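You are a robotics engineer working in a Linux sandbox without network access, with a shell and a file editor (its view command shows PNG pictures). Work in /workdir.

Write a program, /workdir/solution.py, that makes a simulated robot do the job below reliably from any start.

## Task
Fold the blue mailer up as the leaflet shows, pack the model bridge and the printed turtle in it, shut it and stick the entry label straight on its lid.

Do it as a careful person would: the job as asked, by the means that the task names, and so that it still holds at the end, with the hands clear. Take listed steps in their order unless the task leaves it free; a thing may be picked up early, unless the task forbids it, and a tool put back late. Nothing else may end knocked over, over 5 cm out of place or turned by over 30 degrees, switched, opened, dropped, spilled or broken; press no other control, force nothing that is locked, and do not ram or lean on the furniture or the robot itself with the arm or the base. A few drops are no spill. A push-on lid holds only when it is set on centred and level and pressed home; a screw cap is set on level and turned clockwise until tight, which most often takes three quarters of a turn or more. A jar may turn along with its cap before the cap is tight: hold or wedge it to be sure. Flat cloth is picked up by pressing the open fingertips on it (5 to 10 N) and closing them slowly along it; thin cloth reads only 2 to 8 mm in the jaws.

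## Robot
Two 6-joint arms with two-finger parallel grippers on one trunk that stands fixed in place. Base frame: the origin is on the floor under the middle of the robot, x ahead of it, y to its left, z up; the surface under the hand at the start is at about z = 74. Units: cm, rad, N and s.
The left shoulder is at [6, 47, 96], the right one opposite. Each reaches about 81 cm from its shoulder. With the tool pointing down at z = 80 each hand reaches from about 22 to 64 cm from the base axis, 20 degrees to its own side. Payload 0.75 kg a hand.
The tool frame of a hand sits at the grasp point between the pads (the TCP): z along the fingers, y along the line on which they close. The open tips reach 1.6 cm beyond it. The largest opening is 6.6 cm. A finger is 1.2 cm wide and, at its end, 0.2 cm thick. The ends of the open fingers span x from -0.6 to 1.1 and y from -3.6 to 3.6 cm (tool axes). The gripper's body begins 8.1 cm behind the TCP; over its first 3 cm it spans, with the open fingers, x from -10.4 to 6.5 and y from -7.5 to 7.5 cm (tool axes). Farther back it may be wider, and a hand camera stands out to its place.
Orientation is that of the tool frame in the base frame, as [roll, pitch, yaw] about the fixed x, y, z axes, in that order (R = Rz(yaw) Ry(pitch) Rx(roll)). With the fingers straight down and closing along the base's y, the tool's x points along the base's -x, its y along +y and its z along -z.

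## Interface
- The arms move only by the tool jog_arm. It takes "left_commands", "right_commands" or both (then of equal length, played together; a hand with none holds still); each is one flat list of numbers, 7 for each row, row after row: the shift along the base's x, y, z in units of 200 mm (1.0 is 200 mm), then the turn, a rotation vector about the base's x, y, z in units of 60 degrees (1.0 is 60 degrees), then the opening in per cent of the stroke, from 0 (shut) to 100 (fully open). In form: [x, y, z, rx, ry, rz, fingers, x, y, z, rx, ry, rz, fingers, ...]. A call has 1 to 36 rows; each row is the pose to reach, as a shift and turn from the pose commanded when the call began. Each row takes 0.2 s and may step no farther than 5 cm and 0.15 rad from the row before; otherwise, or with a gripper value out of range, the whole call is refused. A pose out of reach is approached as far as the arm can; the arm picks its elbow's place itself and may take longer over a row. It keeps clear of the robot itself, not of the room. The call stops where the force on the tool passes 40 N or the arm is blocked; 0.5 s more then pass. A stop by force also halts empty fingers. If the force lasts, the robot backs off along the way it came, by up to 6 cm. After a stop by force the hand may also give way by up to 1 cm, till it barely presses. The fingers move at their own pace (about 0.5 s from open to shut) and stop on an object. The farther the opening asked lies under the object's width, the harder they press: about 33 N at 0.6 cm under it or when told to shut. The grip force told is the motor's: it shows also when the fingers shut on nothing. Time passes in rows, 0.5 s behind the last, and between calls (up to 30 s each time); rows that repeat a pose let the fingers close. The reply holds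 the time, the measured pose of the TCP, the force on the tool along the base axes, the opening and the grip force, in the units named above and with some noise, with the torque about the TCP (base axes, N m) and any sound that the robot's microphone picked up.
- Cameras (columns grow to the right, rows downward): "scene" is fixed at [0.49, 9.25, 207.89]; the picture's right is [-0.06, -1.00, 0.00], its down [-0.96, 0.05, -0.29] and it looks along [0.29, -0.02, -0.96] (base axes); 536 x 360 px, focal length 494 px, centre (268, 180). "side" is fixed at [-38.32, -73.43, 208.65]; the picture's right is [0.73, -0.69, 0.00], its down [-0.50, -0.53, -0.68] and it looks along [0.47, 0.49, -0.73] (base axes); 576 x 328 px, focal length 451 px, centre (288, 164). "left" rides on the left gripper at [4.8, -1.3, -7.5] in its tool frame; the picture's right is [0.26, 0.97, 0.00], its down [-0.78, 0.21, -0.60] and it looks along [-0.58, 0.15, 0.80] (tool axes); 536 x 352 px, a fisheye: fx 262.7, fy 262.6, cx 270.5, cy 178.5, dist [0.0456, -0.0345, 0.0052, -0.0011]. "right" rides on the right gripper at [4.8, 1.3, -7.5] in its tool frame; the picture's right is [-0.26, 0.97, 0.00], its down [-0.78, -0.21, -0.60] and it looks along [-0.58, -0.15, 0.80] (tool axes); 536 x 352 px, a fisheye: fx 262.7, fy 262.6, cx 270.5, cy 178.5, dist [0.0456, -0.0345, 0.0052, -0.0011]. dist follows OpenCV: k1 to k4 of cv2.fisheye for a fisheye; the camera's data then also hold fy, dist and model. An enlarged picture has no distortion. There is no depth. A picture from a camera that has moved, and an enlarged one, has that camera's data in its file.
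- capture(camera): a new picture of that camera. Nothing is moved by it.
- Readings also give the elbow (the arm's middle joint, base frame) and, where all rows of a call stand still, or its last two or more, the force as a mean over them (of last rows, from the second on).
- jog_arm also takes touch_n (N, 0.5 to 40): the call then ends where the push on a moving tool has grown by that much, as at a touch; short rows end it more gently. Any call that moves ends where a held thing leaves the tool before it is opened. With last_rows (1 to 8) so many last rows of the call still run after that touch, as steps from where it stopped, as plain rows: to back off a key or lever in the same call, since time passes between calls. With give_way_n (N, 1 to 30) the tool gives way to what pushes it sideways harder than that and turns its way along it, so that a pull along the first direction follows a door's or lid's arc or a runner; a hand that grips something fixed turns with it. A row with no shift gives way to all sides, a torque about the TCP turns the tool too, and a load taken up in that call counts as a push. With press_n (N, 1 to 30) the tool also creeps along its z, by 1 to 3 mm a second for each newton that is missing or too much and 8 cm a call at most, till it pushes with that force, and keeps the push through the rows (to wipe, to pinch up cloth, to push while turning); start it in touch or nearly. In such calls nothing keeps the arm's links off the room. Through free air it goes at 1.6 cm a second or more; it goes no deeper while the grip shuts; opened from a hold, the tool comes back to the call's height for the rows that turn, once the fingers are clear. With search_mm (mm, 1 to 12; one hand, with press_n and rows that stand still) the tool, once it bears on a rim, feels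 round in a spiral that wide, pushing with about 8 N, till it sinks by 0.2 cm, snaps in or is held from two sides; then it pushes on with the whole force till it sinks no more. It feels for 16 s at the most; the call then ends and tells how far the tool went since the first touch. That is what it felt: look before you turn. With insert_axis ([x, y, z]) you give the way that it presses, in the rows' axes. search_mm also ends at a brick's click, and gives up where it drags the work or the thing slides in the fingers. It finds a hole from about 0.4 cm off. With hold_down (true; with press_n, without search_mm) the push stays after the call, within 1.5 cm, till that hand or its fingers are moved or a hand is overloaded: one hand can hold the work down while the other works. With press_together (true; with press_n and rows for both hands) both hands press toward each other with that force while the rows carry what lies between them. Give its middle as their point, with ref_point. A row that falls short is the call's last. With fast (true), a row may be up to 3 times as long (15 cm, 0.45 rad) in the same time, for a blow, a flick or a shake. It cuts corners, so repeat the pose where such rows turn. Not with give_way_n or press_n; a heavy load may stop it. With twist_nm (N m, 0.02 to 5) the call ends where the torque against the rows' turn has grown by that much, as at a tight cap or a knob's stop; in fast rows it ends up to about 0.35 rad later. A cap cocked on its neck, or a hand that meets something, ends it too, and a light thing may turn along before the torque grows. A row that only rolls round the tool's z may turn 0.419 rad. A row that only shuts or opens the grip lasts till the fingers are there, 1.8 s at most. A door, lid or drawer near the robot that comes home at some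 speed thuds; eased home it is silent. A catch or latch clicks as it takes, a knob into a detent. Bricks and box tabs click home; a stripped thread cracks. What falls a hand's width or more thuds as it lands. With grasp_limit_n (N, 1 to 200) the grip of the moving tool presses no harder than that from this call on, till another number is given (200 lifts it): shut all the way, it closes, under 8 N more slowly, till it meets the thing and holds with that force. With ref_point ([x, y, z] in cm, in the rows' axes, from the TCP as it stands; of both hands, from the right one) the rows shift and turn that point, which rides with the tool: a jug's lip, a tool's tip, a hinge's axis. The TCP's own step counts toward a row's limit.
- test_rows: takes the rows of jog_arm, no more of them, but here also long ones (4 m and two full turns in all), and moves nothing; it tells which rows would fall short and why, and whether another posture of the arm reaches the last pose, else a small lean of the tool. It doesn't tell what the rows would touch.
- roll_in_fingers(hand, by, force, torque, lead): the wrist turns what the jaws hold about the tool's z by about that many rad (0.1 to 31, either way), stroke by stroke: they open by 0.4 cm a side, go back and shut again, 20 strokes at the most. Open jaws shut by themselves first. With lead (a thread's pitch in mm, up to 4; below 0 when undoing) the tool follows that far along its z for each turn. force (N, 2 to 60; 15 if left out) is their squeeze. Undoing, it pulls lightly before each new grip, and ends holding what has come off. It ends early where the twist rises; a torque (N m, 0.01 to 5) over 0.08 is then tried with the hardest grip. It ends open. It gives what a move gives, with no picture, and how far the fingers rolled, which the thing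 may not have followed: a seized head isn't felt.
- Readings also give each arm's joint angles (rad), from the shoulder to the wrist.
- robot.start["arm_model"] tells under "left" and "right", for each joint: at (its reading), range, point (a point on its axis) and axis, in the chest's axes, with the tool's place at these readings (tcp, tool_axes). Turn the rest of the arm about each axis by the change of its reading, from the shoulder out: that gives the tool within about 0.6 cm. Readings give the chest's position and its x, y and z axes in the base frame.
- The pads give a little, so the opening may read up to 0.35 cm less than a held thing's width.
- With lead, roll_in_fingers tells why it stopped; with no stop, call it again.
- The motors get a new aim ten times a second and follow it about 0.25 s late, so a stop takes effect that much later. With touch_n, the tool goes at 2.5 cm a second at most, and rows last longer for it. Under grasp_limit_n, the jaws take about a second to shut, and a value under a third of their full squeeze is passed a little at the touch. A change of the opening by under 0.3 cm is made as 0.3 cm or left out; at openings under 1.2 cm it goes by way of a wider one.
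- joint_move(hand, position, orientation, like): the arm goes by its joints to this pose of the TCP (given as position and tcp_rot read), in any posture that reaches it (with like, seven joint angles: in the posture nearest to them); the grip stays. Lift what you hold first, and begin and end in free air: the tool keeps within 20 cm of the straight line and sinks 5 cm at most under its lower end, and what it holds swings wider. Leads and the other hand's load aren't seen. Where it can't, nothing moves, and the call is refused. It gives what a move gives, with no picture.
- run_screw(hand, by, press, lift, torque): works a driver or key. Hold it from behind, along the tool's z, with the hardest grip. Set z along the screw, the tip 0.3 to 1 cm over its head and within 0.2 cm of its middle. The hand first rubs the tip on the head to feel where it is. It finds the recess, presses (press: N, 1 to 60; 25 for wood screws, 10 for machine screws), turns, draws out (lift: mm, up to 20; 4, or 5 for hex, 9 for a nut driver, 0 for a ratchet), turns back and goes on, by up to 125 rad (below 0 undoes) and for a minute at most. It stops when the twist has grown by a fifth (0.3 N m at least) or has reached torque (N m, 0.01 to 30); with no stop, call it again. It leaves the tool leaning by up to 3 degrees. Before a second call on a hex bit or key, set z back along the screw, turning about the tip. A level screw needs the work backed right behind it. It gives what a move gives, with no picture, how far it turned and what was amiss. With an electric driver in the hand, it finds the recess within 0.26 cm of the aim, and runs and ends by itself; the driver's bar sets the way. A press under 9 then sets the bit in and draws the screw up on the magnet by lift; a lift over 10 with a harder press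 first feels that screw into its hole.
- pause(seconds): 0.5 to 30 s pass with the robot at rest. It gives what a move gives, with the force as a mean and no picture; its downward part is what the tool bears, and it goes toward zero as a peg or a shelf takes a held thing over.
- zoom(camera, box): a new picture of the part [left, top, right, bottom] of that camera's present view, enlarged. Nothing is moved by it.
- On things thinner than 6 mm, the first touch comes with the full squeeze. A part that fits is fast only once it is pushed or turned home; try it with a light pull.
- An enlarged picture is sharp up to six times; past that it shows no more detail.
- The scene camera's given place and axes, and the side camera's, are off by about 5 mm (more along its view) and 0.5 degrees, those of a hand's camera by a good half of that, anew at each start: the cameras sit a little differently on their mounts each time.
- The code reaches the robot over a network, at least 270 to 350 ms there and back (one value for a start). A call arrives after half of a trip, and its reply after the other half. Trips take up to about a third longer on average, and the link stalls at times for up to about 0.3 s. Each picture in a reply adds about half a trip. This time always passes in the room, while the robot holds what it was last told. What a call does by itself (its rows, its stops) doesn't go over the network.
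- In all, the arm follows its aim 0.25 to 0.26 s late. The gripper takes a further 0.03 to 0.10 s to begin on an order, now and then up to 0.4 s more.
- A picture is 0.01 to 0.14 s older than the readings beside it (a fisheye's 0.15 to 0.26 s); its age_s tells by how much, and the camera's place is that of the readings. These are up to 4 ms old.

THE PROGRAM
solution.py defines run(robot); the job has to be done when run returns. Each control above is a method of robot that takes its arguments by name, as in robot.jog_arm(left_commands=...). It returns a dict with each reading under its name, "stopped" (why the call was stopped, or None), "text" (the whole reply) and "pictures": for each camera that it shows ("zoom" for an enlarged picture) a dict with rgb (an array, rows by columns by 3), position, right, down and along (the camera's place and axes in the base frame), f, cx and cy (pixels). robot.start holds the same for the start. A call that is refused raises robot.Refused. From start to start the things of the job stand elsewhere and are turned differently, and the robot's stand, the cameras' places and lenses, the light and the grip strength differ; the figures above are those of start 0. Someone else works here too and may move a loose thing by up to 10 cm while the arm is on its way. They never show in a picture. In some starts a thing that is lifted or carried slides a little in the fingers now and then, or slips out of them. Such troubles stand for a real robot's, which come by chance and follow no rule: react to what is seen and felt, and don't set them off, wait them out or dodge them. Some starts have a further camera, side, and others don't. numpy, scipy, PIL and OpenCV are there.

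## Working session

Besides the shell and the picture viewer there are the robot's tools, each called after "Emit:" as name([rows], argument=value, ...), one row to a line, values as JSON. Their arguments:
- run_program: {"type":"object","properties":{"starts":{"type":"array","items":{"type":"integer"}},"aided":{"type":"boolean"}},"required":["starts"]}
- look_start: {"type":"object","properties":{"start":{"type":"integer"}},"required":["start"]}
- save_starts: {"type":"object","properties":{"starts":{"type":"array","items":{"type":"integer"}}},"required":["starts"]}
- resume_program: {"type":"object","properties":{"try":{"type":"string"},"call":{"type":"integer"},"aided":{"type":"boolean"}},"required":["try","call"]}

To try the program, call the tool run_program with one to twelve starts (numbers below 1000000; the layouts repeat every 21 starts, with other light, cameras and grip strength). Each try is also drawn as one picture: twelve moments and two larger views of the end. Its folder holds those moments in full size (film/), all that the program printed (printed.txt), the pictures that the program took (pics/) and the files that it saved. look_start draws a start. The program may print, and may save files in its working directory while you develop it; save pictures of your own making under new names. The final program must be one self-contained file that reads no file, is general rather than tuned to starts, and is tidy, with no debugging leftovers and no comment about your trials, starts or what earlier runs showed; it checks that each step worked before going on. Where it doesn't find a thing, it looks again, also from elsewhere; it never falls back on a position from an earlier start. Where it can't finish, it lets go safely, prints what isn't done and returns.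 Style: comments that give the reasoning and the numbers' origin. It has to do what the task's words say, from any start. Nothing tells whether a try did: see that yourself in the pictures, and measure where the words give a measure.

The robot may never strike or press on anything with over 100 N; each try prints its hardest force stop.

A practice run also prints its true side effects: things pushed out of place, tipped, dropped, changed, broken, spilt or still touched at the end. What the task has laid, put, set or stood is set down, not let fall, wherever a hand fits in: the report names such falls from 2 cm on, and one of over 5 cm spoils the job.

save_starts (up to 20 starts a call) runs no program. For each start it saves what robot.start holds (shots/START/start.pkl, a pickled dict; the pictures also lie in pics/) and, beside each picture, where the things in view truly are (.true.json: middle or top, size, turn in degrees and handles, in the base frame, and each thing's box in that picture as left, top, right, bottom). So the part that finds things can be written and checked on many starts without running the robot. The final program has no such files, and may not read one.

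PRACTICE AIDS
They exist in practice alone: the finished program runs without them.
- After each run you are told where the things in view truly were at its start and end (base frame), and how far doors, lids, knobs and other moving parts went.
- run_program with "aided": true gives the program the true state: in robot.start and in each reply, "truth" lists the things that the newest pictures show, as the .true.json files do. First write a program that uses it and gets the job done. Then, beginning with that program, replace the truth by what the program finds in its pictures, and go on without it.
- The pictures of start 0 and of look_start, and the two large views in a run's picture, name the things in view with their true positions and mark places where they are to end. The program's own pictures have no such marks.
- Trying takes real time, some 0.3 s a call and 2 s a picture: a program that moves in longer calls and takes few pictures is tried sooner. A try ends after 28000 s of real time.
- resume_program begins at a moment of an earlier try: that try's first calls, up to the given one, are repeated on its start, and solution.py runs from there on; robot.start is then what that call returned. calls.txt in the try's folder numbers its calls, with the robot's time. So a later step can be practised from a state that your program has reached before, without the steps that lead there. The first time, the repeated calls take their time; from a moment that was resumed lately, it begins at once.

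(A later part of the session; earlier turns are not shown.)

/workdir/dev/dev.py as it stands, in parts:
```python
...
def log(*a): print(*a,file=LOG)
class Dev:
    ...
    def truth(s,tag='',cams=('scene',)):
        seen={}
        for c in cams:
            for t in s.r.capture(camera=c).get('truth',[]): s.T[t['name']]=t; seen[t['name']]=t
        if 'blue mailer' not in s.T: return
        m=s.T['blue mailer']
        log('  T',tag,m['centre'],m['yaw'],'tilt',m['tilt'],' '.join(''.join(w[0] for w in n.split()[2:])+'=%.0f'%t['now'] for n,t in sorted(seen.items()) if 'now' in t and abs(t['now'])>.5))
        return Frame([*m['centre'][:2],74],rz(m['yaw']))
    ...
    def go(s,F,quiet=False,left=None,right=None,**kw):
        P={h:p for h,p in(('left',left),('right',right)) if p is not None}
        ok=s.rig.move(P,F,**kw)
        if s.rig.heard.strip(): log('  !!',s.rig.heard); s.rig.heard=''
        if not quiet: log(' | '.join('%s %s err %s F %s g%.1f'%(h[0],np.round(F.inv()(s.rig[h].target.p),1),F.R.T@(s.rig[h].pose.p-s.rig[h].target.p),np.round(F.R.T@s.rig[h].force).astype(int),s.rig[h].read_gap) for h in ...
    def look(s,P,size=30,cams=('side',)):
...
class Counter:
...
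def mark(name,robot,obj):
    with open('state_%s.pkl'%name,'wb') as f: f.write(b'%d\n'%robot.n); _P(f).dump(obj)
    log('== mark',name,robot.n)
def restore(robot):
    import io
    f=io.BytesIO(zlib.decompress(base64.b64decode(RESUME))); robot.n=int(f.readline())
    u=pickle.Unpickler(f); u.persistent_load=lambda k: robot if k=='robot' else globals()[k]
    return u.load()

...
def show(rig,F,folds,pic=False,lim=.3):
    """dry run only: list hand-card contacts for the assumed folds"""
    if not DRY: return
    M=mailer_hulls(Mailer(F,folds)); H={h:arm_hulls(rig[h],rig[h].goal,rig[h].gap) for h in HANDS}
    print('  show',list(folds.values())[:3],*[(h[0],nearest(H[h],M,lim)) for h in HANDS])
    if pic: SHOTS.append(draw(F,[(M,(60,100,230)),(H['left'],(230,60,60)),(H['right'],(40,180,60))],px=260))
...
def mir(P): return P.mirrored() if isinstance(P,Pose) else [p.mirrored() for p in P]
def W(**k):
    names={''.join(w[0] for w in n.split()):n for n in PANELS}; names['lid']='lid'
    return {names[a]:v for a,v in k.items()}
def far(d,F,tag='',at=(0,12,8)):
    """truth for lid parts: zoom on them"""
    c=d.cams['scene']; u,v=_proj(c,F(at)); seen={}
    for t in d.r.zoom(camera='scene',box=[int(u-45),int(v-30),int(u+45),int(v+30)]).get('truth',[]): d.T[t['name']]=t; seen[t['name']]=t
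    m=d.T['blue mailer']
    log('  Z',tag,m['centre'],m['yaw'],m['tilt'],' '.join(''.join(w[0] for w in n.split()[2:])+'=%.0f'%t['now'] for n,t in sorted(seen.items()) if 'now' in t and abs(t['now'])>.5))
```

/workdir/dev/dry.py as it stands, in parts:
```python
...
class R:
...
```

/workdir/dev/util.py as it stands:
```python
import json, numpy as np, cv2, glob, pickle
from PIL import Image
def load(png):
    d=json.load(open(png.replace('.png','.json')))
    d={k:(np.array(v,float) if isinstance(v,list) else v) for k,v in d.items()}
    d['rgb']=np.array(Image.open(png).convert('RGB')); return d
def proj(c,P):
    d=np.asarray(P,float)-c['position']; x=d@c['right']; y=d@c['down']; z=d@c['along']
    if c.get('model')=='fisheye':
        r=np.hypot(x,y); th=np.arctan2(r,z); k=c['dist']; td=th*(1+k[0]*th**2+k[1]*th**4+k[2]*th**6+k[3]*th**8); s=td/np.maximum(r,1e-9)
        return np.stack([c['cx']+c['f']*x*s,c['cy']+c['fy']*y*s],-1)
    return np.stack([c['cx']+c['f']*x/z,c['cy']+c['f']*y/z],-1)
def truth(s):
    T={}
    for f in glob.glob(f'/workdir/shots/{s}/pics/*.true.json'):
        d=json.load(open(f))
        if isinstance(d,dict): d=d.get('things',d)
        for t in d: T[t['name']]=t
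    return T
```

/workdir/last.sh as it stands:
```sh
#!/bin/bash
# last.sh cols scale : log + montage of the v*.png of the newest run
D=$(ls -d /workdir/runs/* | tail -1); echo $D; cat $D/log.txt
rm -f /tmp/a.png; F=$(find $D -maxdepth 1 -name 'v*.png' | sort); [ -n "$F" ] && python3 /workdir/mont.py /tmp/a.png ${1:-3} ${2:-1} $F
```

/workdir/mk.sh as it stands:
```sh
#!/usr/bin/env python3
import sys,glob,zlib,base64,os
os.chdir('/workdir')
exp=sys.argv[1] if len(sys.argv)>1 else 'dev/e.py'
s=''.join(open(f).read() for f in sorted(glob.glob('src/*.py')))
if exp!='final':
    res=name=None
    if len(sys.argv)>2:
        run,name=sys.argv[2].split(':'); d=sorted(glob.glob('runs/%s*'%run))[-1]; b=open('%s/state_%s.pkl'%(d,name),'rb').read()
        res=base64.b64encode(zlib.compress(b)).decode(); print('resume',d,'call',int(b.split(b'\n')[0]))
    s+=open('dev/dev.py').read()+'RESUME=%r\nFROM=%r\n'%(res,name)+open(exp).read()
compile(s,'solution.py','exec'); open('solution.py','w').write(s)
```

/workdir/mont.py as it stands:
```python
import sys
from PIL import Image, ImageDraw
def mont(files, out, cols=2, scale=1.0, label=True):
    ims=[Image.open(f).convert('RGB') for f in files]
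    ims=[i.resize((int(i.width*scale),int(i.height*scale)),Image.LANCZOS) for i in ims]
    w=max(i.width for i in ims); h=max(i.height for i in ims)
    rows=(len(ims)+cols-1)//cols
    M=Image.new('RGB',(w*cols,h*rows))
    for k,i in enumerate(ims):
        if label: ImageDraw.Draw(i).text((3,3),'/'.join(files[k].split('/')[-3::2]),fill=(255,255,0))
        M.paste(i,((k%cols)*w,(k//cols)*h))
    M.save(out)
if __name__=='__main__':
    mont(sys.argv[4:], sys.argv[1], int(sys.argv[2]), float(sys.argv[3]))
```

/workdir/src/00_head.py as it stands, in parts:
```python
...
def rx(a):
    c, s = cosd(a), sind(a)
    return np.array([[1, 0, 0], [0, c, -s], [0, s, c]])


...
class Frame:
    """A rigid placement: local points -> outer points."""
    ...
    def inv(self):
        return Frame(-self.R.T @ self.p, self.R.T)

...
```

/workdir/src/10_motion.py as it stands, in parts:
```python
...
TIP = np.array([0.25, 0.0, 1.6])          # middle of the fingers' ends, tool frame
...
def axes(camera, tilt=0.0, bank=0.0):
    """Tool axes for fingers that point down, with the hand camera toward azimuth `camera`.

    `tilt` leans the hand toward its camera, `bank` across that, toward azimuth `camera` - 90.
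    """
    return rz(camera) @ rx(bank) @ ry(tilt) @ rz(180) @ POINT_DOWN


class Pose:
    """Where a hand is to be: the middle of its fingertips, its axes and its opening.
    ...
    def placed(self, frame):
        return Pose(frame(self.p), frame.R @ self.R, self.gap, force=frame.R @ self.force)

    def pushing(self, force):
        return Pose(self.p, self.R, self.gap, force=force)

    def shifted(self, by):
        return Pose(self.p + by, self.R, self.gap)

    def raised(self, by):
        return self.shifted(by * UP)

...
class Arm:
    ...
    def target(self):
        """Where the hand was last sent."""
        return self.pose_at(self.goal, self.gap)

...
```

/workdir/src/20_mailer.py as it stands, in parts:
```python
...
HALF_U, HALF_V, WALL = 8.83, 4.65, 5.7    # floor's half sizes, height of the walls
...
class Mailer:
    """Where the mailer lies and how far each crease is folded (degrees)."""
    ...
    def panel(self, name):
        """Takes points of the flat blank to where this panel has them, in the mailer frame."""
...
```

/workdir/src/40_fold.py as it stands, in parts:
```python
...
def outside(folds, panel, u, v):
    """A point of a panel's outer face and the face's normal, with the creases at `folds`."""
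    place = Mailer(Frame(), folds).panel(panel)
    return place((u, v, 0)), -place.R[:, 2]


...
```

Emit:
resume_program(try="016_start12", call=36, aided=true)

```text
start 12: the program ran to its end; ended at 83 s after 12 calls; force stops 0; side effects: cp box is still touched; picture: runs/035_start12/film.png
truly, at the start (base frame, cm): blue mailer middle [38.9, 7.0, 74.1], turned -106.0 degrees; model bridge middle [53.2, 34.7, 74.9], turned 105.0 degrees; blue mailer inside top [39.3, 6.9, 74.3], turned -106.0 degrees; printed turtle middle [43.7, 44.1, 74.8], turned 39.0 degrees; entry label middle [61.0, -20.6, 81.5], turned -99.0 degrees; blue mailer left inner wall middle [43.9, 24.3, 74.1], turned to -0.0 degrees (shut 90.0, open 0.0); blue mailer left wall top middle [43.1, 21.3, 74.1], turned to -0.0 degrees (shut 90.0, open 0.0); blue mailer left front ear middle [34.8, 19.1, 74.1], turned to -0.0 degrees (shut 90.0, open 0.0); blue mailer right front ear middle [28.9, -1.0, 74.1], turned to -0.0 degrees (shut 90.0, open 0.0); blue mailer left outer wall middle [42.2, 18.2, 74.1], turned to -0.0 degrees (shut 90.0, open 0.0); blue mailer right outer wall middle [35.6, -4.2, 74.1], turned to -0.0 degrees (shut 90.0, open 0.0); blue mailer right wall top middle [34.7, -7.3, 74.1], turned to -0.0 degrees (shut 90.0, open 0.0); blue mailer right inner wall middle [33.9, -10.3, 74.1], turned to -0.0 degrees (shut 90.0, open 0.0); blue mailer front wall middle [31.7, 9.1, 74.1], turned to 0.0 degrees (shut 90.0, open 0.0); blue mailer right back ear middle [43.0, -5.1, 74.1], turned to 0.0 degrees (shut 90.0, open 0.0); blue mailer left back ear middle [48.9, 15.0, 74.1], turned to 0.0 degrees (shut 90.0, open 0.0)
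truly, at the end (base frame, cm): blue mailer middle [39.3, 0.2, 74.1], turned -88.0 degrees; model bridge middle [53.2, 34.7, 74.9], turned 105.0 degrees; blue mailer inside top [39.7, 0.2, 74.3], turned -88.0 degrees; printed turtle middle [43.7, 44.1, 74.8], turned 39.0 degrees; entry label middle [61.0, -20.6, 81.5], turned -99.0 degrees; blue mailer left outer wall middle [38.8, 11.9, 74.2], turned to 0.1 degrees (shut 90.0, open 0.0); blue mailer right lid wing middle [54.5, -8.9, 74.2], turned to -0.1 degrees (shut 90.0, open 0.0); blue mailer front wall middle [31.8, -0.1, 74.2], turned to 0.0 degrees (shut 90.0, open 0.0); blue mailer back wall middle [46.8, 0.5, 74.2], turned to 0.1 degrees (shut 90.0, open 0.0); blue mailer left back ear middle [46.2, 11.0, 74.2], turned to 0.0 degrees (shut 90.0, open 0.0); blue mailer left front ear middle [31.5, 10.4, 74.2], turned to 0.0 degrees (shut 90.0, open 0.0); blue mailer left wall top middle [38.7, 15.1, 74.2], turned to -0.0 degrees (shut 90.0, open 0.0); blue mailer right back ear middle [47.1, -10.0, 74.2], turned to 0.0 degrees (shut 90.0, open 0.0); blue mailer left inner wall middle [38.6, 18.2, 74.2], turned to 0.0 degrees (shut 90.0, open 0.0); blue mailer lid middle [54.1, 0.8, 74.2], turned to 0.0 degrees (shut 90.0, open 0.0); blue mailer tuck flap middle [61.1, 1.1, 74.2], turned to -0.0 degrees (shut 90.0, open 0.0)
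truly, parts that move: blue mailer left inner wall turns from 90 (shut) to 0 (open) degrees: -0 at the start, -0 to -0 on the way, 0 at the end; blue mailer left wall top turns from 90 (shut) to 0 (open) degrees: -0 at the start, -0 to -0 on the way, -0 at the end; blue mailer left front ear turns from 90 (shut) to 0 (open) degrees: -0 at the start, -0 to -0 on the way, 0 at the end; blue mailer right front ear turns from 90 (shut) to 0 (open) degrees: -0 at the start, -0 to -0 on the way, 0 at the end; blue mailer left outer wall turns from 90 (shut) to 0 (open) degrees: -0 at the start, -0 to 0.1 on the way, 0.1 at the end; blue mailer right outer wall turns from 90 (shut) to 0 (open) degrees: -0 at the start, -0 to -0 on the way, 0 at the end; blue mailer right wall top turns from 90 (shut) to 0 (open) degrees: -0 at the start, -0 to -0 on the way, -0 at the end; blue mailer right inner wall turns from 90 (shut) to 0 (open) degrees: -0 at the start, -0 to -0 on the way, 0 at the end
```

```bash
cd /workdir && ./last.sh 2 1
```

```text
/workdir/runs/035_start12
  T  [41.4, 0.4, 74.2] -89.0 tilt 0 
  T  [39.1, 0.3, 74.2] -88.0 tilt 0 
l [-5.   1.   4.5] err [-0.13  0.    0.06] F [-5 -3  3] g0.0 | r [11.5 15.7  2.4] err [-0.07 -0.02  0.04] F [  6 -10   0] g3.5
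l [-5.   1.   0.5] err [0.14 0.07 0.09] F [-3 -3 26] g0.0
r [10.8 15.7  0.4] err [-0.06  0.01  0.06] F [ 13 -10   6] g3.6
r [ 9.1 15.7  4. ] err [-2.47 -2.01 -0.33] F [-9 11 -4] g3.5
  Z  [39.3, 0.2, 74.1] -88.0 0 
  Z released [39.3, 0.2, 74.1] -88.0 0 
  T  [39.3, 0.2, 74.1] -88.0 tilt 0 
```

```bash
cd /workdir
cat > dev/e.py <<'E'
def run(robot):
    robot=Counter(robot); rig=restore(robot); d=Dev(rig); F=d.truth()
    at=lambda h: rig[h].target.placed(F.inv())
    d.go(F,left=at('left').shifted((-4,-2,2)),quiet=True)
    d.go(F,right=[at('right').raised(1),at('right').shifted((16,3,8))],step=2,quiet=True)
    def wing(a,lid=0,w=25,gap=0,u=8.8,tip=0,force=(0,0,0)):
        T=Frame((0,-HALF_V,0),rx(tip))@Frame((0,HALF_V,0))@Mailer(Frame(),W(bw=a,lid=lid,rlw=w)).panel('right lid wing')
        return Pose(T((u,15.5,.14)),T.R@axes(-90,0,-90),gap,force=force)
    P=lambda z: Pose((3,-8.5,z),axes(0,20))
    d.go(F,left=mir(P(5)),right=wing(0,gap=6.6,u=15,tip=16),swing=True,step=2,free=True,rest=1)
    d.go(F,left=mir([P(.5),P(.5).pushing((0,0,-12))]),step=.4); far(d,F,'tipped'); log(d.T.get('blue mailer right lid wing'))
    d.go(F,right=wing(0,gap=6.6,tip=16)); d.look(F((4,8,4)),40,('side','right'))
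    d.go(F,right=wing(0,tip=16),rest=3); far(d,F,'gripped')
    Hd=Pose((4,0,.5),axes(0,14,28))
    d.go(F,left=mir([P(6),Hd.raised(4)]),right=wing(28),step=1.5)
    d.go(F,left=mir([Hd,Hd.pushing((0,0,-25))]),step=.7); far(d,F,'held')
    mark('held',robot,rig)
    wa=lambda a: np.interp(a,[30,150],[25,-25])
    for a in (58,88):
        d.go(F,right=[wing(x,0,wa(x)) for x in (a-20,a-10,a)]); far(d,F); show(rig,F,W(bw=a,rlw=wa(a),fw=21))
    for l in (-30,-60,-85):
        d.go(F,right=[wing(88,x,wa(88+x),force=(0,-4,0)) for x in (l+20,l+10,l)]); far(d,F); show(rig,F,W(bw=88,lid=l,rlw=wa(88+l),fw=21))
    d.look(F((4,8,4)),40,('side','right'))
    d.go(F,right=[wing(88,x,wa(88+x)) for x in (-70,-55,-40)]); far(d,F)
    mark('z',robot,rig)
    Hs=Pose((14,0,.7),axes(0,38),6.6)
    d.go(F,right=wing(88,-40,wa(48),force=(0,0,-10)))
    d.go(F,left=mir([Hd.raised(2),Hs.raised(2),Hs,Hs.pushing((0,0,-25))]),step=1.5); far(d,F)
    for a in (110,130,150):
        d.go(F,right=[wing(x,-20,wa(x-20),force=(0,-2,-8)) for x in (a-10,a)]); far(d,F,at=(0,0,5)); show(rig,F,W(bw=a,lid=-20,rlw=wa(a-20),fw=21))
    d.go(F,right=[wing(x,-35,wa(x-35)) for x in (140,125,110,95,86)]+[wing(86,-35,wa(51),4)],rest=3)
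    d.go(F,right=wing(86,-35,wa(51),4,u=15)); far(d,F,'released');  d.look(F((4,8,4)),40,('side',))
    mark('back',robot,rig)
E
./mk.sh dev/e.py 031:up && python3 dev/dry.py 12 41.5 .6 -89 | sed "s/('l', .*('r'//"
```

```text
resume runs/031_start12 call 52
line 537 d.go(F,left=at('left').shifted((-4,-2,2)),quiet=Tr | rail/dummy -0.9@0/7, fing+1/dummy 1.1@0/7
  show [58, np.float64(13.333333333333332), 21] , [(-0.1, 'fing+1', 'right lid wing'), (-0.1, 'fing-1', 'right lid wing')])
  show [88, np.float64(0.8333333333333321), 21] , [(-0.1, 'fing+1', 'right lid wing'), (-0.1, 'fing-1', 'right lid wing')])
  show [88, -30, np.float64(13.333333333333332)] , [(-0.1, 'fing+1', 'right lid wing'), (-0.1, 'fing-1', 'right lid wing')])
  show [88, -60, np.float64(25.0)] , [(-0.1, 'fing+1', 'right lid wing'), (-0.1, 'fing-1', 'right lid wing')])
  show [88, -85, np.float64(25.0)] , [(-0.1, 'fing+1', 'right lid wing'), (-0.1, 'fing-1', 'right lid wing')])
  show [110, -20, np.float64(0.0)] , [(-0.1, 'fing+1', 'right lid wing'), (-0.1, 'fing-1', 'right lid wing')])
  show [130, -20, np.float64(-8.333333333333336)] , [(-0.1, 'fing+1', 'right lid wing'), (-0.1, 'fing-1', 'right lid wing')])
  File "/workdir/solution.py", line 563, in run
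    d.go(F,right=[wing(x,-20,wa(x-20),force=(0,-2,-8)) for x in (a-10,a)]); far(d,F,at=(0,0,5)); show(rig,F,W(bw=a,lid=-20,rlw=wa(a-20),fw=21))
    ~~~~^^^^^^^^^^^^^^^^^^^^^^^^^^^^^^^^^^^^^^^^^^^^^^^^^^^^^^^^^^^^^^^^^^
  File "/workdir/solution.py", line 471, in go
    ok=s.rig.move(P,F,**kw)
 OutOfReach("the right arm's joints do not allow [40. -8. 82.]: [ 0.43  0.87  1.73  1.73  1.39 -3.1 ]")
```

```bash
cd /workdir && sed -i 's/wing(x,-20,wa(x-20),force=(0,-2,-8))/wing(x,min(-20,112-x),5,force=(0,-2,-8))/; s/W(bw=a,lid=-20,rlw=wa(a-20),fw=21)/W(bw=a,lid=min(-20,112-a),rlw=5,fw=21)/' dev/e.py; ./mk.sh dev/e.py 031:up && python3 dev/dry.py 12 41.5 .6 -89 | sed "s/('l', .*('r'//" | tail -2
```

```text
resume runs/031_start12 call 52
    ok=s.rig.move(P,F,**kw)
 OutOfReach("the right arm's joints do not allow [41. -8. 83.]: [0.47 0.87 1.89 2.1  1.44 3.15]")
```

Emit:
resume_program(try="031_start12", call=52, aided=true)

```text
start 12: the program crashed; ended at 147 s after 34 calls; force stops 0; side effects: cp box right dust is still touched; cp box left side is still touched; picture: runs/036_start12/film.png
truly, at the start (base frame, cm): blue mailer middle [38.9, 7.0, 74.1], turned -106.0 degrees; model bridge middle [53.2, 34.7, 74.9], turned 105.0 degrees; blue mailer inside top [39.3, 6.9, 74.3], turned -106.0 degrees; printed turtle middle [43.7, 44.1, 74.8], turned 39.0 degrees; entry label middle [61.0, -20.6, 81.5], turned -99.0 degrees; blue mailer left inner wall middle [43.9, 24.3, 74.1], turned to -0.0 degrees (shut 90.0, open 0.0); blue mailer left wall top middle [43.1, 21.3, 74.1], turned to -0.0 degrees (shut 90.0, open 0.0); blue mailer left front ear middle [34.8, 19.1, 74.1], turned to -0.0 degrees (shut 90.0, open 0.0); blue mailer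 right front ear middle [28.9, -1.0, 74.1], turned to -0.0 degrees (shut 90.0, open 0.0); blue mailer left outer wall middle [42.2, 18.2, 74.1], turned to -0.0 degrees (shut 90.0, open 0.0); blue mailer right outer wall middle [35.6, -4.2, 74.1], turned to -0.0 degrees (shut 90.0, open 0.0); blue mailer right wall top middle [34.7, -7.3, 74.1], turned to -0.0 degrees (shut 90.0, open 0.0); blue mailer right inner wall middle [33.9, -10.3, 74.1], turned to -0.0 degrees (shut 90.0, open 0.0); blue mailer front wall middle [31.7, 9.1, 74.1], turned to 0.0 degrees (shut 90.0, open 0.0); blue mailer right back ear middle [43.0, -5.1, 74.1], turned to 0.0 degrees (shut 90.0, open 0.0); blue mailer left back ear middle [48.9, 15.0, 74.1], turned to 0.0 degrees (shut 90.0, open 0.0)
truly, at the end (base frame, cm): blue mailer middle [38.8, 0.9, 74.2], turned -94.0 degrees; model bridge middle [53.2, 34.7, 74.9], turned 105.0 degrees; blue mailer inside top [39.2, 0.8, 74.3], turned -94.0 degrees; printed turtle middle [43.7, 44.1, 74.8], turned 39.0 degrees; entry label middle [61.0, -20.6, 81.5], turned -99.0 degrees; blue mailer right lid wing middle [44.3, -9.3, 84.1], turned to 0.8 degrees (shut 90.0, open 0.0); blue mailer left wall top middle [39.7, 15.7, 74.1], turned to 0.4 degrees (shut 90.0, open 0.0); blue mailer left outer wall middle [39.5, 12.5, 74.1], turned to -0.0 degrees (shut 90.0, open 0.0); blue mailer left inner wall middle [39.9, 18.8, 74.2], turned to 0.1 degrees (shut 90.0, open 0.0); blue mailer left back ear middle [44.8, 11.0, 76.7], turned to 0.4 degrees (shut 90.0, open 0.0); blue mailer right back ear middle [43.5, -10.0, 76.7], turned to 0.0 degrees (shut 90.0, open 0.0); blue mailer left front ear middle [32.2, 11.8, 74.9], turned to 0.8 degrees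 (shut 90.0, open 0.0); blue mailer lid middle [44.9, 0.5, 84.1], turned to 16.9 degrees (shut 90.0, open 0.0); blue mailer left lid wing middle [45.6, 10.2, 84.1], turned to 0.0 degrees (shut 90.0, open 0.0); blue mailer tuck flap middle [44.8, 0.5, 91.1], turned to -0.0 degrees (shut 90.0, open 0.0); blue mailer right outer wall middle [38.1, -10.8, 74.2], turned to 0.6 degrees (shut 90.0, open 0.0)
truly, parts that move: blue mailer left inner wall turns from 90 (shut) to 0 (open) degrees: -0 at the start, -0 to 0.1 on the way, 0.1 at the end; blue mailer left wall top turns from 90 (shut) to 0 (open) degrees: -0 at the start, -0 to 0.4 on the way, 0.4 at the end; blue mailer left front ear turns from 90 (shut) to 0 (open) degrees: -0 at the start, -0 to 0.9 on the way, 0.8 at the end; blue mailer right front ear turns from 90 (shut) to 0 (open) degrees: -0 at the start, -0 to -0 on the way, 0 at the end; blue mailer left outer wall turns from 90 (shut) to 0 (open) degrees: -0 at the start, -0.1 to 1.7 on the way, -0 at the end; blue mailer right outer wall turns from 90 (shut) to 0 (open) degrees: -0 at the start, -0 to 0.6 on the way, 0.6 at the end; blue mailer right wall top turns from 90 (shut) to 0 (open) degrees: -0 at the start, -0 to -0 on the way, -0 at the end; blue mailer right inner wall turns from 90 (shut) to 0 (open) degrees: -0 at the start, -0 to -0 on the way, 0 at the end
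Traceback (most recent call last):
  File "solution.py", line 563, in run
    d.go(F,right=[wing(x,min(-20,112-x),5,force=(0,-2,-8)) for x in (a-10,a)]); far(d,F,at=(0,0,5)); show(rig,F,W(bw=a,lid=min(-20,112-a),rlw=5,fw=21))
    ~~~~^^^^^^^^^^^^^^^^^^^^^^^^^^^^^^^^^^^^^^^^^^^^^^^^^^^^^^^^^^^^^^^^^^^^^^
  File "solution.py", line 471, in go
    ok=s.rig.move(P,F,**kw)
  File "solution.py", line 331, in move
    plans[hand] = self[hand].plan([p.placed(frame) if frame else p for p in poses], step, swing)
                  ~~~~~~~~~~~~~~~^^^^^^^^^^^^^^^^^^^^^^^^^^^^^^^^^^^^^^^^^^^^^^^^^^^^^^^^^^^^^^^
  File "solution.py", line 286, in plan
    path = self.between(q0, pose, step, swing, ramp)
  File "solution.py", line 262, in between
    q1 = self.angles_for(pose)
  File "solution.py", line 210, in angles_for
    raise OutOfReach(f"the {self.hand} arm's joints do not allow {np.round(pose.p)}: {np.round(q, 2)}")
<run_path>.OutOfReach: the right arm's joints do not allow [41. -8. 83.]: [0.47 0.87 1.89 2.1  1.44 3.15]
```

```bash
cd /workdir && ./last.sh 3 1
```

```text
/workdir/runs/036_start12
  T  [41.5, 0.6, 74.1] -89.0 tilt 0 fw=21
l [-3.  -8.5  5. ] err [0.   0.04 0.06] F [-4 -3  2] g0.0 | r [14.3 13.8  8.6] err [-0.04  0.06  0.1 ] F [ 1 -7  3] g6.6
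l [-3.  -8.5  0.5] err [-0.09 -0.05  0.15] F [-9 -5 20] g0.0
  Z tipped [41.3, 0.6, 75.3] -89.0 14 fw=14 low=1
{'name': 'blue mailer right lid wing', 'centre': [55.8, -9.0, 79.0], 'handles': [[56.6, -10.9, 79.2]], 'moves': 'turns', 'axis': [-0.97, -0.01, -0.25], 'pivot': [55.6, -7.0, 79.0], 'now': 0.0, 'shut_open': [90.0, 0.0]}
r [ 8.7 14.6  6.1] err [-0.04  0.02  0.08] F [ 3 -7  4] g6.6
r [ 8.7 14.6  6.1] err [-0.06  0.07  0.05] F [ 2 -6  3] g0.2
  Z gripped [41.3, 0.6, 75.5] -90.0 16 fw=16 low=2 l=1 rlw=24
l [-4.   0.   4.5] err [-0.07 -0.17  0.  ] F [-6 -3  3] g0.0 | r [ 8.7 14.   5.6] err [0.21 0.19 0.22] F [-1  8 -5] g0.2
l [-4.   0.   0.5] err [0.13 0.1  0.09] F [ 1  1 20] g0.0
  Z held [41.5, 0.4, 74.3] -90.0 1 bw=24 fw=16 lfe=1 low=2 l=5 rlw=24
== mark held 67
r [ 8.8 10.2  9.5] err [ 0.19  0.2  -0.25] F [-3  8 -8] g0.2
  Z  [41.5, 0.4, 74.1] -90.0 0 bw=52 fw=16 lfe=1 low=1 l=8 rlw=13
r [ 8.8  5.  11. ] err [0.17 0.37 0.08] F [-3  7 -5] g0.2
  Z  [41.5, 0.4, 74.1] -90.0 0 bw=82 fw=16 lfe=1 low=1 l=7 rlw=1
r [ 8.8  7.4 10.3] err [0.25 0.38 0.28] F [-2 10 -6] g0.3
  Z  [41.4, 0.4, 74.1] -90.0 0 bw=76 fw=16 lfe=1 low=1 l=-9 rlw=13
r [8.7 9.2 8.7] err [0.61 0.97 0.42] F [3 1 4] g0.4
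  Z  [41.3, 0.3, 74.1] -92.0 0 bw=61 fw=16 lfe=1 low=1 l=-16 rlw=23
r [ 8.7 10.   6.6] err [1.14 1.36 0.42] F [5 1 4] g0.4
  Z  [41.0, 0.3, 74.1] -94.0 0 bw=56 fw=16 lfe=1 low=1 l=-37 rlw=23
r [8.8 8.1 9.9] err [ 1.09  0.77 -0.47] F [4 0 0] g0.2
  Z  [40.9, 0.3, 74.1] -95.0 0 bw=63 fw=16 lfe=1 low=1 l=-12 rlw=15
== mark z 81
r [8.8 8.1 9.9] err [ 1.14  0.84 -0.52] F [1 3 8] g0.2
l [-14.    0.    0.7] err [-0.15  0.08  0.03] F [-2  1 23] g6.6
  Z  [38.8, 0.9, 74.2] -94.0 0 bw=54 lfe=1 l=-6 rlw=14
r [ 8.8  2.6 10.6] err [0.03 0.14 0.19] F [-1  5  2] g0.2
  Z  [38.8, 0.9, 74.2] -94.0 0 lfe=1 l=17 rlw=1 row=1
```

View /tmp/a.png

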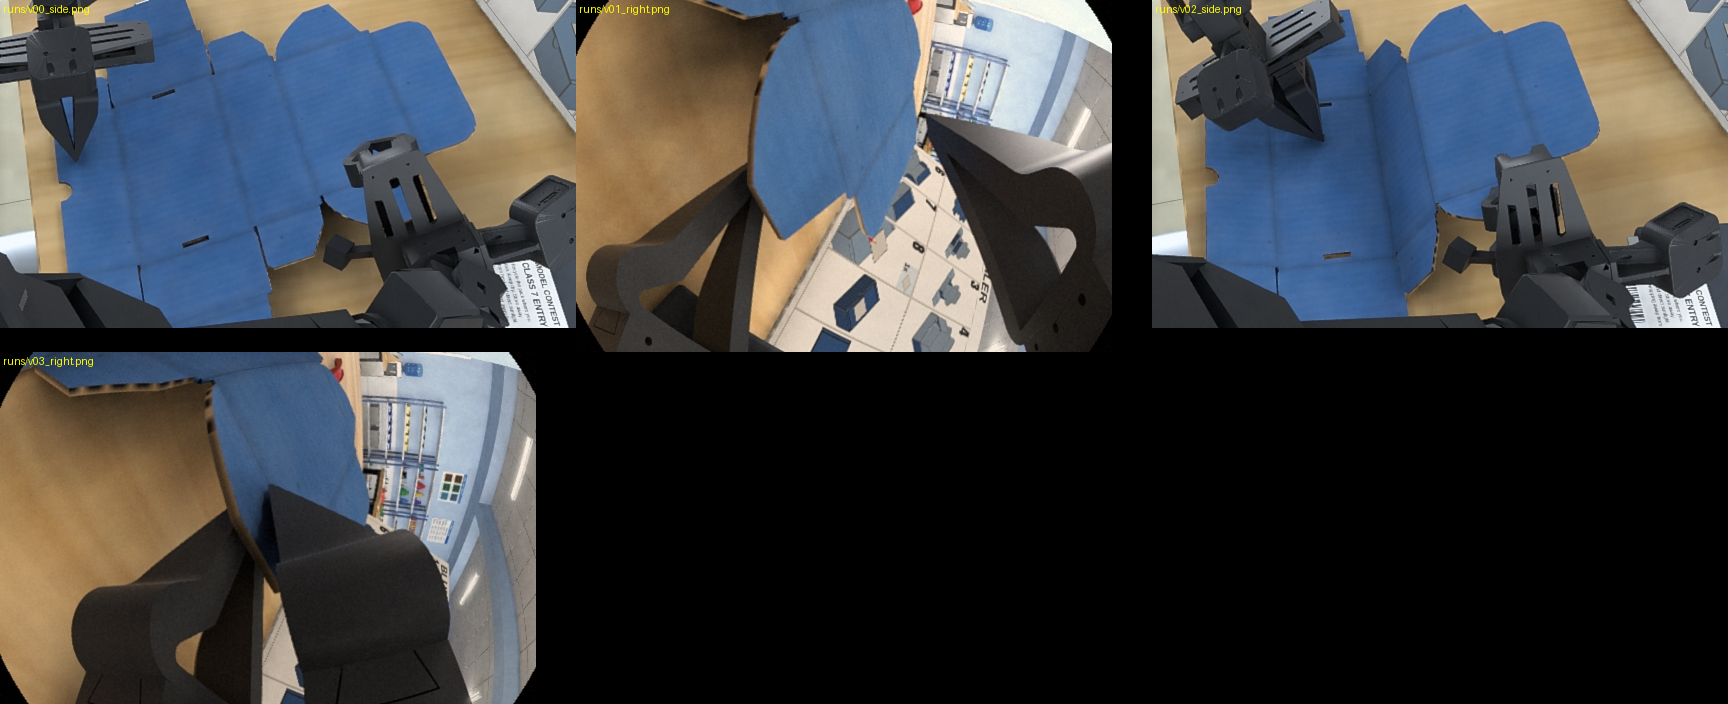

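```bash
cd /workdir
cp dev/e.py dev/e_back.py
cat > dev/e.py <<'E'
def run(robot):
    robot=Counter(robot); rig=restore(robot); d=Dev(rig); F=d.truth()
    def wing(a,lid=0,w=25,gap=0,u=8.8,tip=0,force=(0,0,0)):
        T=Mailer(Frame(),W(bw=a,lid=lid,rlw=w)).panel('right lid wing')
        return Pose(T((u,15.5,.14)),T.R@axes(-90,0,-90),gap,force=force)
    Hd=Pose((4,0,.5),axes(0,14,28)); Hs=Pose((14,0,.7),axes(0,38),6.6)
    wa=lambda a: np.interp(a,[-15,30,90],[35,25,0])
    d.go(F,right=[wing(x,0,wa(x)) for x in range(40,101,10)]+[wing(100,0,0,force=(0,0,-6))]); far(d,F,at=(0,2,2))
    d.go(F,left=mir([Hd.raised(2),Hs.raised(2),Hs,Hs.pushing((0,0,-25))]),step=1.5); F=d.truth()
    push=lambda a,f=4: (lambda P,n: Pose(P+n*.3,axes(0,np.interp(a,[90,130],[88,62])),5,V,-f*n))(*outside(W(bw=a,lid=5),'lid',6.8,15.5))
    d.go(F,right=wing(95,0,0,5),rest=2)
    for a in (110,130,152):
        d.go(F,right=[push(a-12),push(a)]); d.truth(); show(rig,F,W(bw=a,lid=5,fw=16))
    d.look(F((4,0,4)),40,('side',))
    d.go(F,right=[push(a,0) for a in (140,125,110,95,80)]+[wing(86,0,0,5)],quiet=True); F=d.truth('released')
    mark('over',robot,rig)
    d.go(F,right=wing(86,0,0),rest=3)
    d.go(F,left=mir([Hs.raised(2),Hd.raised(2),Hd,Hd.pushing((0,0,-28))]),step=1.5); d.truth()
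    for l in (-40,-70,-100):
        d.go(F,right=[wing(86,x,wa(86+x),force=(-2,-7,0)) for x in (l+20,l+10,l)]); far(d,F); show(rig,F,W(bw=86,lid=l,rlw=wa(86+l),fw=21))
    d.look(F((4,8,4)),40,('side',))
    d.go(F,right=[wing(86,x,wa(86+x)) for x in (-80,-60,-45,-30)]+[wing(86,-30,0),wing(86,-30,0,6)],rest=3)
    d.go(F,right=wing(86,-30,0,6,u=15)); far(d,F,'released'); d.truth()
    mark('back',robot,rig)
E
./mk.sh dev/e.py 036:held && python3 dev/dry.py 12 41.5 .6 -89 | sed "s/('l', .*('r'//"
```

```text
resume runs/036_start12 call 67
  show [110, 5, 16] , [(-0.1, 'fing-1', 'right lid wing'), (0.0, 'fing-1', 'lid')])
  show [130, 5, 16] , [(-0.1, 'fing-1', 'lid'), (-0.0, 'fing-1', 'right lid wing')])
  show [152, 5, 16] , [(-0.1, 'fing-1', 'lid'), (-0.1, 'fing-1', 'right lid wing'), (0.0, 'fing+1', 'tuck flap')])
  show [86, -40, np.float64(18.333333333333332)] , [(-0.1, 'fing+1', 'right lid wing'), (-0.1, 'fing-1', 'right lid wing')])
  show [86, -70, np.float64(28.11111111111111)] , [(-0.1, 'fing+1', 'right lid wing'), (-0.1, 'fing-1', 'right lid wing')])
  show [86, -100, np.float64(34.77777777777778)] , [(-0.1, 'fing+1', 'right lid wing'), (-0.1, 'fing-1', 'right lid wing')])
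dry ok 45 s
```

Emit:
resume_program(try="036_start12", call=67, aided=true)

```text
start 12: the program ran to its end; ended at 172 s after 31 calls; force stops 0; side effects: cp box is still touched; picture: runs/037_start12/film.png
truly, at the start (base frame, cm): blue mailer middle [38.9, 7.0, 74.1], turned -106.0 degrees; model bridge middle [53.2, 34.7, 74.9], turned 105.0 degrees; blue mailer inside top [39.3, 6.9, 74.3], turned -106.0 degrees; printed turtle middle [43.7, 44.1, 74.8], turned 39.0 degrees; entry label middle [61.0, -20.6, 81.5], turned -99.0 degrees; blue mailer left inner wall middle [43.9, 24.3, 74.1], turned to -0.0 degrees (shut 90.0, open 0.0); blue mailer left wall top middle [43.1, 21.3, 74.1], turned to -0.0 degrees (shut 90.0, open 0.0); blue mailer left front ear middle [34.8, 19.1, 74.1], turned to -0.0 degrees (shut 90.0, open 0.0); blue mailer right front ear middle [28.9, -1.0, 74.1], turned to -0.0 degrees (shut 90.0, open 0.0); blue mailer left outer wall middle [42.2, 18.2, 74.1], turned to -0.0 degrees (shut 90.0, open 0.0); blue mailer right outer wall middle [35.6, -4.2, 74.1], turned to -0.0 degrees (shut 90.0, open 0.0); blue mailer right wall top middle [34.7, -7.3, 74.1], turned to -0.0 degrees (shut 90.0, open 0.0); blue mailer right inner wall middle [33.9, -10.3, 74.1], turned to -0.0 degrees (shut 90.0, open 0.0); blue mailer front wall middle [31.7, 9.1, 74.1], turned to 0.0 degrees (shut 90.0, open 0.0); blue mailer right back ear middle [43.0, -5.1, 74.1], turned to 0.0 degrees (shut 90.0, open 0.0); blue mailer left back ear middle [48.9, 15.0, 74.1], turned to 0.0 degrees (shut 90.0, open 0.0)
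truly, at the end (base frame, cm): blue mailer middle [42.2, 0.7, 74.1], turned -98.0 degrees; model bridge middle [53.2, 34.7, 74.9], turned 105.0 degrees; blue mailer inside top [42.6, 0.6, 74.3], turned -98.0 degrees; printed turtle middle [43.7, 44.1, 74.8], turned 39.0 degrees; entry label middle [61.0, -20.6, 81.5], turned -99.0 degrees; blue mailer right lid wing middle [50.5, -10.3, 82.4], turned to 10.9 degrees (shut 90.0, open 0.0); blue mailer back wall middle [47.6, 0.0, 76.9], turned to 74.6 degrees (shut 90.0, open 0.0); blue mailer left outer wall middle [43.8, 12.3, 74.2], turned to 0.0 degrees (shut 90.0, open 0.0); blue mailer front wall middle [34.9, 1.7, 74.9], turned to 16.1 degrees (shut 90.0, open 0.0); blue mailer left back ear middle [49.0, 10.3, 76.7], turned to -1.2 degrees (shut 90.0, open 0.0); blue mailer left front ear middle [36.5, 12.1, 74.9], turned to 0.8 degrees (shut 90.0, open 0.0); blue mailer right back ear middle [46.1, -10.4, 76.7], turned to -1.2 degrees (shut 90.0, open 0.0); blue mailer left wall top middle [44.2, 15.4, 74.2], turned to 1.3 degrees (shut 90.0, open 0.0); blue mailer lid middle [52.1, -0.7, 82.1], turned to -42.1 degrees (shut 90.0, open 0.0); blue mailer right wall top middle [40.2, -14.1, 74.2], turned to -0.0 degrees (shut 90.0, open 0.0); blue mailer right inner wall middle [39.7, -17.1, 74.2], turned to 0.0 degrees (shut 90.0, open 0.0)
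truly, parts that move: blue mailer left inner wall turns from 90 (shut) to 0 (open) degrees: -0 at the start, -0 to 1.4 on the way, 1.3 at the end; blue mailer left wall top turns from 90 (shut) to 0 (open) degrees: -0 at the start, -0 to 3.4 on the way, 1.3 at the end; blue mailer left front ear turns from 90 (shut) to 0 (open) degrees: -0 at the start, -3.1 to 0.9 on the way, 0.8 at the end; blue mailer right front ear turns from 90 (shut) to 0 (open) degrees: -0 at the start, -0 to -0 on the way, 0 at the end; blue mailer left outer wall turns from 90 (shut) to 0 (open) degrees: -0 at the start, -4.2 to 1.7 on the way, 0 at the end; blue mailer right outer wall turns from 90 (shut) to 0 (open) degrees: -0 at the start, -0 to 1 on the way, 0 at the end; blue mailer right wall top turns from 90 (shut) to 0 (open) degrees: -0 at the start, -0 to -0 on the way, -0 at the end; blue mailer right inner wall turns from 90 (shut) to 0 (open) degrees: -0 at the start, -0 to -0 on the way, 0 at the end
```

```bash
cd /workdir && ./last.sh 3 1
```

```text
/workdir/runs/037_start12
  T  [41.5, 0.4, 74.2] -90.0 tilt 1 bw=25 fw=16 lfe=1 low=2 l=4 rlw=24
r [ 8.8  2.8 10.8] err [-0.09  0.06  0.15] F [-4  5 -1] g0.2
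  Z  [41.4, 0.4, 74.1] -91.0 0 bw=95 fw=16 lfe=1 low=1 l=6 row=1
l [-14.    0.    0.7] err [-0.11  0.02  0.  ] F [-4 -4 24] g6.5
  T  [42.3, 0.8, 74.3] -97.0 tilt 1 lfe=-3 liw=1 llw=-1 low=-4 lwt=3 l=6 rlw=-7 row=1
r [ 8.8  3.7 10.9] err [ 0.08  0.33 -0.01] F [-2  4 -6] g5.0
r [ 6.8 -1.6 10.3] err [-0.15 -0.61 -0.31] F [-4  6 -6] g5.0
  T  [42.3, 0.8, 74.2] -97.0 tilt 0 lfe=1 liw=1 llw=-1 lwt=2 l=4 rlw=2
r [ 6.8 -4.8  8.5] err [ 0.02 -0.55 -0.29] F [-3  4 -5] g5.0
  T  [42.3, 0.8, 74.2] -97.0 tilt 0 lfe=1 liw=1 llw=-1 lwt=2 l=4 rlw=2
r [ 6.8 -7.5  5.2] err [-0.06  0.43  0.38] F [ 3  1 11] g5.1
  T  [42.3, 0.8, 74.1] -97.0 tilt 0 fw=16 lbe=-9 lfe=1 liw=1 llw=-1 lwt=2 l=23 rlw=2 tf=-3
  T released [42.3, 0.8, 74.2] -97.0 tilt 0 lbe=-1 lfe=1 liw=1 llw=-1 lwt=2 l=8 rbe=-1 rlw=2 tf=-1
== mark over 84
r [ 8.8  5.4 11. ] err [-0.06 -0.03 -0.13] F [ 1 -3  2] g0.2
l [-4.   0.   0.5] err [-0.05  0.04  0.04] F [-5 -6 28] g0.0
  T  [42.2, 0.7, 74.1] -98.0 tilt 0 bw=83 fw=16 lbe=-1 lfe=1 llw=-1 lwt=1 l=5 rbe=-1 rlw=-1 tf=-1
r [8.7 8.4 9.8] err [0.1  0.05 0.23] F [ 7  3 -2] g0.3
  Z  [42.2, 0.7, 74.1] -98.0 0 bw=75 fw=16 lbe=-1 lfe=1 llw=-1 lwt=1 l=-18 rbe=-1 rlw=17 tf=-1
r [8.7 9.9 7.7] err [0.08 0.15 0.21] F [8 1 6] g0.2
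  Z  [42.2, 0.7, 74.1] -98.0 0 bw=80 fw=16 lbe=-1 lfe=1 llw=-1 lwt=1 l=-59 rbe=-1 rlw=27 tf=-1
r [ 8.6 10.2  5.2] err [0.1  0.01 0.11] F [ 8 -3  7] g0.2
  Z  [42.2, 0.7, 74.1] -98.0 0 bw=84 fw=16 lbe=-1 lfe=1 llw=-1 lwt=1 l=-96 rbe=-1 rlw=34 tf=-1
r [ 8.8  7.9 10.1] err [-0.08 -0.02 -0.07] F [ 1 -5  4] g6.0
r [15.   7.9 10.1] err [-0.12 -0.09 -0.  ] F [-3  5 -6] g6.0
  Z released [42.2, 0.7, 74.1] -98.0 0 bw=75 fw=16 lbe=-1 lfe=1 lwt=1 l=-42 rbe=-1 rlw=11
  T  [42.2, 0.7, 74.1] -98.0 tilt 0 bw=75 fw=16 lbe=-1 lfe=1 lwt=1 l=-42 rbe=-1 rlw=11
== mark back 98
```

```bash
cd /workdir && cat > dev/e.py <<'E'
def run(robot):
    robot=Counter(robot); rig=restore(robot); d=Dev(rig); F=d.truth()
    wa=lambda a: np.interp(a,[-15,30,90],[35,25,0])
    def wing(a,lid=0,gap=0,u=8.8,f=0,down=0,w=None):
        T=Mailer(Frame(),W(bw=a,lid=lid,rlw=wa(a+lid) if w is None else w)).panel('right lid wing')
        return Pose(T((u,15.5,.14)),T.R@axes(-90,0,-90),gap,force=rx(a)@(0,-down,f))
    H0=Pose((4,0,.5),axes(0,14,28)); Hd=Pose((-1,-1.3,.5),axes(0,10,35))
    d.go(F,left=mir([H0.raised(3),Hd.raised(3),Hd,Hd.pushing((0,0,-28))]),step=1); F=d.truth()
    def do(*P,at=(0,6,4)):
        d.go(F,right=[wing(a,l,**k) for a,l,k in P]); far(d,F,at=at); a,l,_=P[-1]; show(rig,F,W(bw=a,lid=l,rlw=wa(a+l),fw=16),lim=.8)
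    do(*[(x,0,dict(f=3)) for x in range(40,81,10)])
    do(*[(80,x,dict(f=12,down=3)) for x in (-15,-30,-45)])
    do(*[(80,x,dict(f=12,down=3)) for x in (-60,-75,-90)])
    do(*[(x,l,dict(f=9,down=3)) for x,l in ((85,-70),(95,-50),(110,-45),(125,-45))])
    do(*[(x,85-x,dict(f=f)) for x,f in ((135,11),(143,15),(150,17))],at=(0,1,2))
    d.look(F((4,4,4)),40,('side',))
    do(*[(x,-42,{}) for x in (130,115,100,86)])
    d.go(F,right=[wing(86,-42,w=0),wing(86,-42,6,w=0)],rest=3)
    d.go(F,right=wing(86,-42,6,u=15,w=0)); far(d,F,'released'); d.truth()
    mark('back',robot,rig)
E
./mk.sh dev/e.py 036:held && python3 dev/dry.py 12 41.5 .6 -89 | sed "s/np.float64//"
```

```text
resume runs/036_start12 call 67
  show [80, 0, (4.166666666666664)] ('l', [(0.0, 'fing-1', 'floor'), (0.1, 'fing+1', 'floor')]) ('r', [(-0.1, 'fing+1', 'right lid wing'), (-0.1, 'fing-1', 'right lid wing')])
  show [80, -45, (22.916666666666668)] ('l', [(0.0, 'fing-1', 'floor'), (0.1, 'fing+1', 'floor')]) ('r', [(-0.1, 'fing+1', 'right lid wing'), (-0.1, 'fing-1', 'right lid wing')])
  show [80, -90, (33.888888888888886)] ('l', [(0.0, 'fing-1', 'floor'), (0.1, 'fing+1', 'floor')]) ('r', [(-0.1, 'fing+1', 'right lid wing'), (-0.1, 'fing-1', 'right lid wing'), (0.8, 'fing+1', 'lid')])
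  show [125, -45, (4.166666666666664)] ('l', [(0.0, 'fing-1', 'floor'), (0.1, 'fing+1', 'floor')]) ('r', [(-0.1, 'fing+1', 'right lid wing'), (-0.1, 'fing-1', 'right lid wing')])
  show [150, -65, (2.083333333333332)] ('l', [(0.0, 'fing-1', 'floor'), (0.1, 'fing+1', 'floor'), (0.4, 'rail', 'lid'), (0.4, 'rail', 'tuck flap')]) ('r', [(-0.1, 'fing+1', 'right lid wing'), (-0.1, 'fing-1', 'right lid wing')])
  show [86, -42, (19.166666666666664)] ('l', [(0.0, 'fing-1', 'floor'), (0.1, 'fing+1', 'floor')]) ('r', [(-0.1, 'fing+1', 'right lid wing'), (-0.1, 'fing-1', 'right lid wing')])
dry ok 31 s
```

Emit:
resume_program(try="036_start12", call=67, aided=true)

```text
start 12: the program ran to its end; ended at 155 s after 22 calls; force stops 0; side effects: cp box is still touched; picture: runs/038_start12/film.png
truly, at the start (base frame, cm): blue mailer middle [38.9, 7.0, 74.1], turned -106.0 degrees; model bridge middle [53.2, 34.7, 74.9], turned 105.0 degrees; blue mailer inside top [39.3, 6.9, 74.3], turned -106.0 degrees; printed turtle middle [43.7, 44.1, 74.8], turned 39.0 degrees; entry label middle [61.0, -20.6, 81.5], turned -99.0 degrees; blue mailer left inner wall middle [43.9, 24.3, 74.1], turned to -0.0 degrees (shut 90.0, open 0.0); blue mailer left wall top middle [43.1, 21.3, 74.1], turned to -0.0 degrees (shut 90.0, open 0.0); blue mailer left front ear middle [34.8, 19.1, 74.1], turned to -0.0 degrees (shut 90.0, open 0.0); blue mailer right front ear middle [28.9, -1.0, 74.1], turned to -0.0 degrees (shut 90.0, open 0.0); blue mailer left outer wall middle [42.2, 18.2, 74.1], turned to -0.0 degrees (shut 90.0, open 0.0); blue mailer right outer wall middle [35.6, -4.2, 74.1], turned to -0.0 degrees (shut 90.0, open 0.0); blue mailer right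 wall top middle [34.7, -7.3, 74.1], turned to -0.0 degrees (shut 90.0, open 0.0); blue mailer right inner wall middle [33.9, -10.3, 74.1], turned to -0.0 degrees (shut 90.0, open 0.0); blue mailer front wall middle [31.7, 9.1, 74.1], turned to 0.0 degrees (shut 90.0, open 0.0); blue mailer right back ear middle [43.0, -5.1, 74.1], turned to 0.0 degrees (shut 90.0, open 0.0); blue mailer left back ear middle [48.9, 15.0, 74.1], turned to 0.0 degrees (shut 90.0, open 0.0)
truly, at the end (base frame, cm): blue mailer middle [41.5, 0.5, 74.1], turned -90.0 degrees; model bridge middle [53.2, 34.7, 74.9], turned 105.0 degrees; blue mailer inside top [41.9, 0.5, 74.3], turned -90.0 degrees; printed turtle middle [43.7, 44.1, 74.8], turned 39.0 degrees; entry label middle [61.0, -20.6, 81.5], turned -99.0 degrees; blue mailer front wall middle [34.2, 0.5, 74.9], turned to 16.0 degrees (shut 90.0, open 0.0); blue mailer right lid wing middle [50.7, -9.3, 82.7], turned to 9.1 degrees (shut 90.0, open 0.0); blue mailer back wall middle [46.8, 0.4, 77.0], turned to 78.3 degrees (shut 90.0, open 0.0); blue mailer right back ear middle [47.3, -10.0, 76.7], turned to -17.6 degrees (shut 90.0, open 0.0); blue mailer right front ear middle [34.3, -10.0, 74.9], turned to 0.0 degrees (shut 90.0, open 0.0); blue mailer right outer wall middle [41.5, -11.2, 74.2], turned to 0.1 degrees (shut 90.0, open 0.0); blue mailer left front ear middle [34.3, 11.0, 74.9], turned to 0.8 degrees (shut 90.0, open 0.0); blue mailer right inner wall middle [41.5, -17.5, 74.2], turned to 0.0 degrees (shut 90.0, open 0.0); blue mailer right wall top middle [41.5, -14.4, 74.2], turned to -0.0 degrees (shut 90.0, open 0.0); blue mailer left outer wall middle [41.5, 12.2, 74.2], turned to 0.0 degrees (shut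 90.0, open 0.0); blue mailer lid middle [50.9, 0.4, 82.5], turned to -40.5 degrees (shut 90.0, open 0.0)
truly, parts that move: blue mailer left inner wall turns from 90 (shut) to 0 (open) degrees: -0 at the start, -0 to -0 on the way, 0 at the end; blue mailer left wall top turns from 90 (shut) to 0 (open) degrees: -0 at the start, -0 to -0 on the way, -0 at the end; blue mailer left front ear turns from 90 (shut) to 0 (open) degrees: -0 at the start, -0 to 0.9 on the way, 0.8 at the end; blue mailer right front ear turns from 90 (shut) to 0 (open) degrees: -0 at the start, -0 to -0 on the way, 0 at the end; blue mailer left outer wall turns from 90 (shut) to 0 (open) degrees: -0 at the start, -0 to 1.6 on the way, 0 at the end; blue mailer right outer wall turns from 90 (shut) to 0 (open) degrees: -0 at the start, -0 to 0.8 on the way, 0.1 at the end; blue mailer right wall top turns from 90 (shut) to 0 (open) degrees: -0 at the start, -0 to -0 on the way, -0 at the end; blue mailer right inner wall turns from 90 (shut) to 0 (open) degrees: -0 at the start, -0 to -0 on the way, 0 at the end
```

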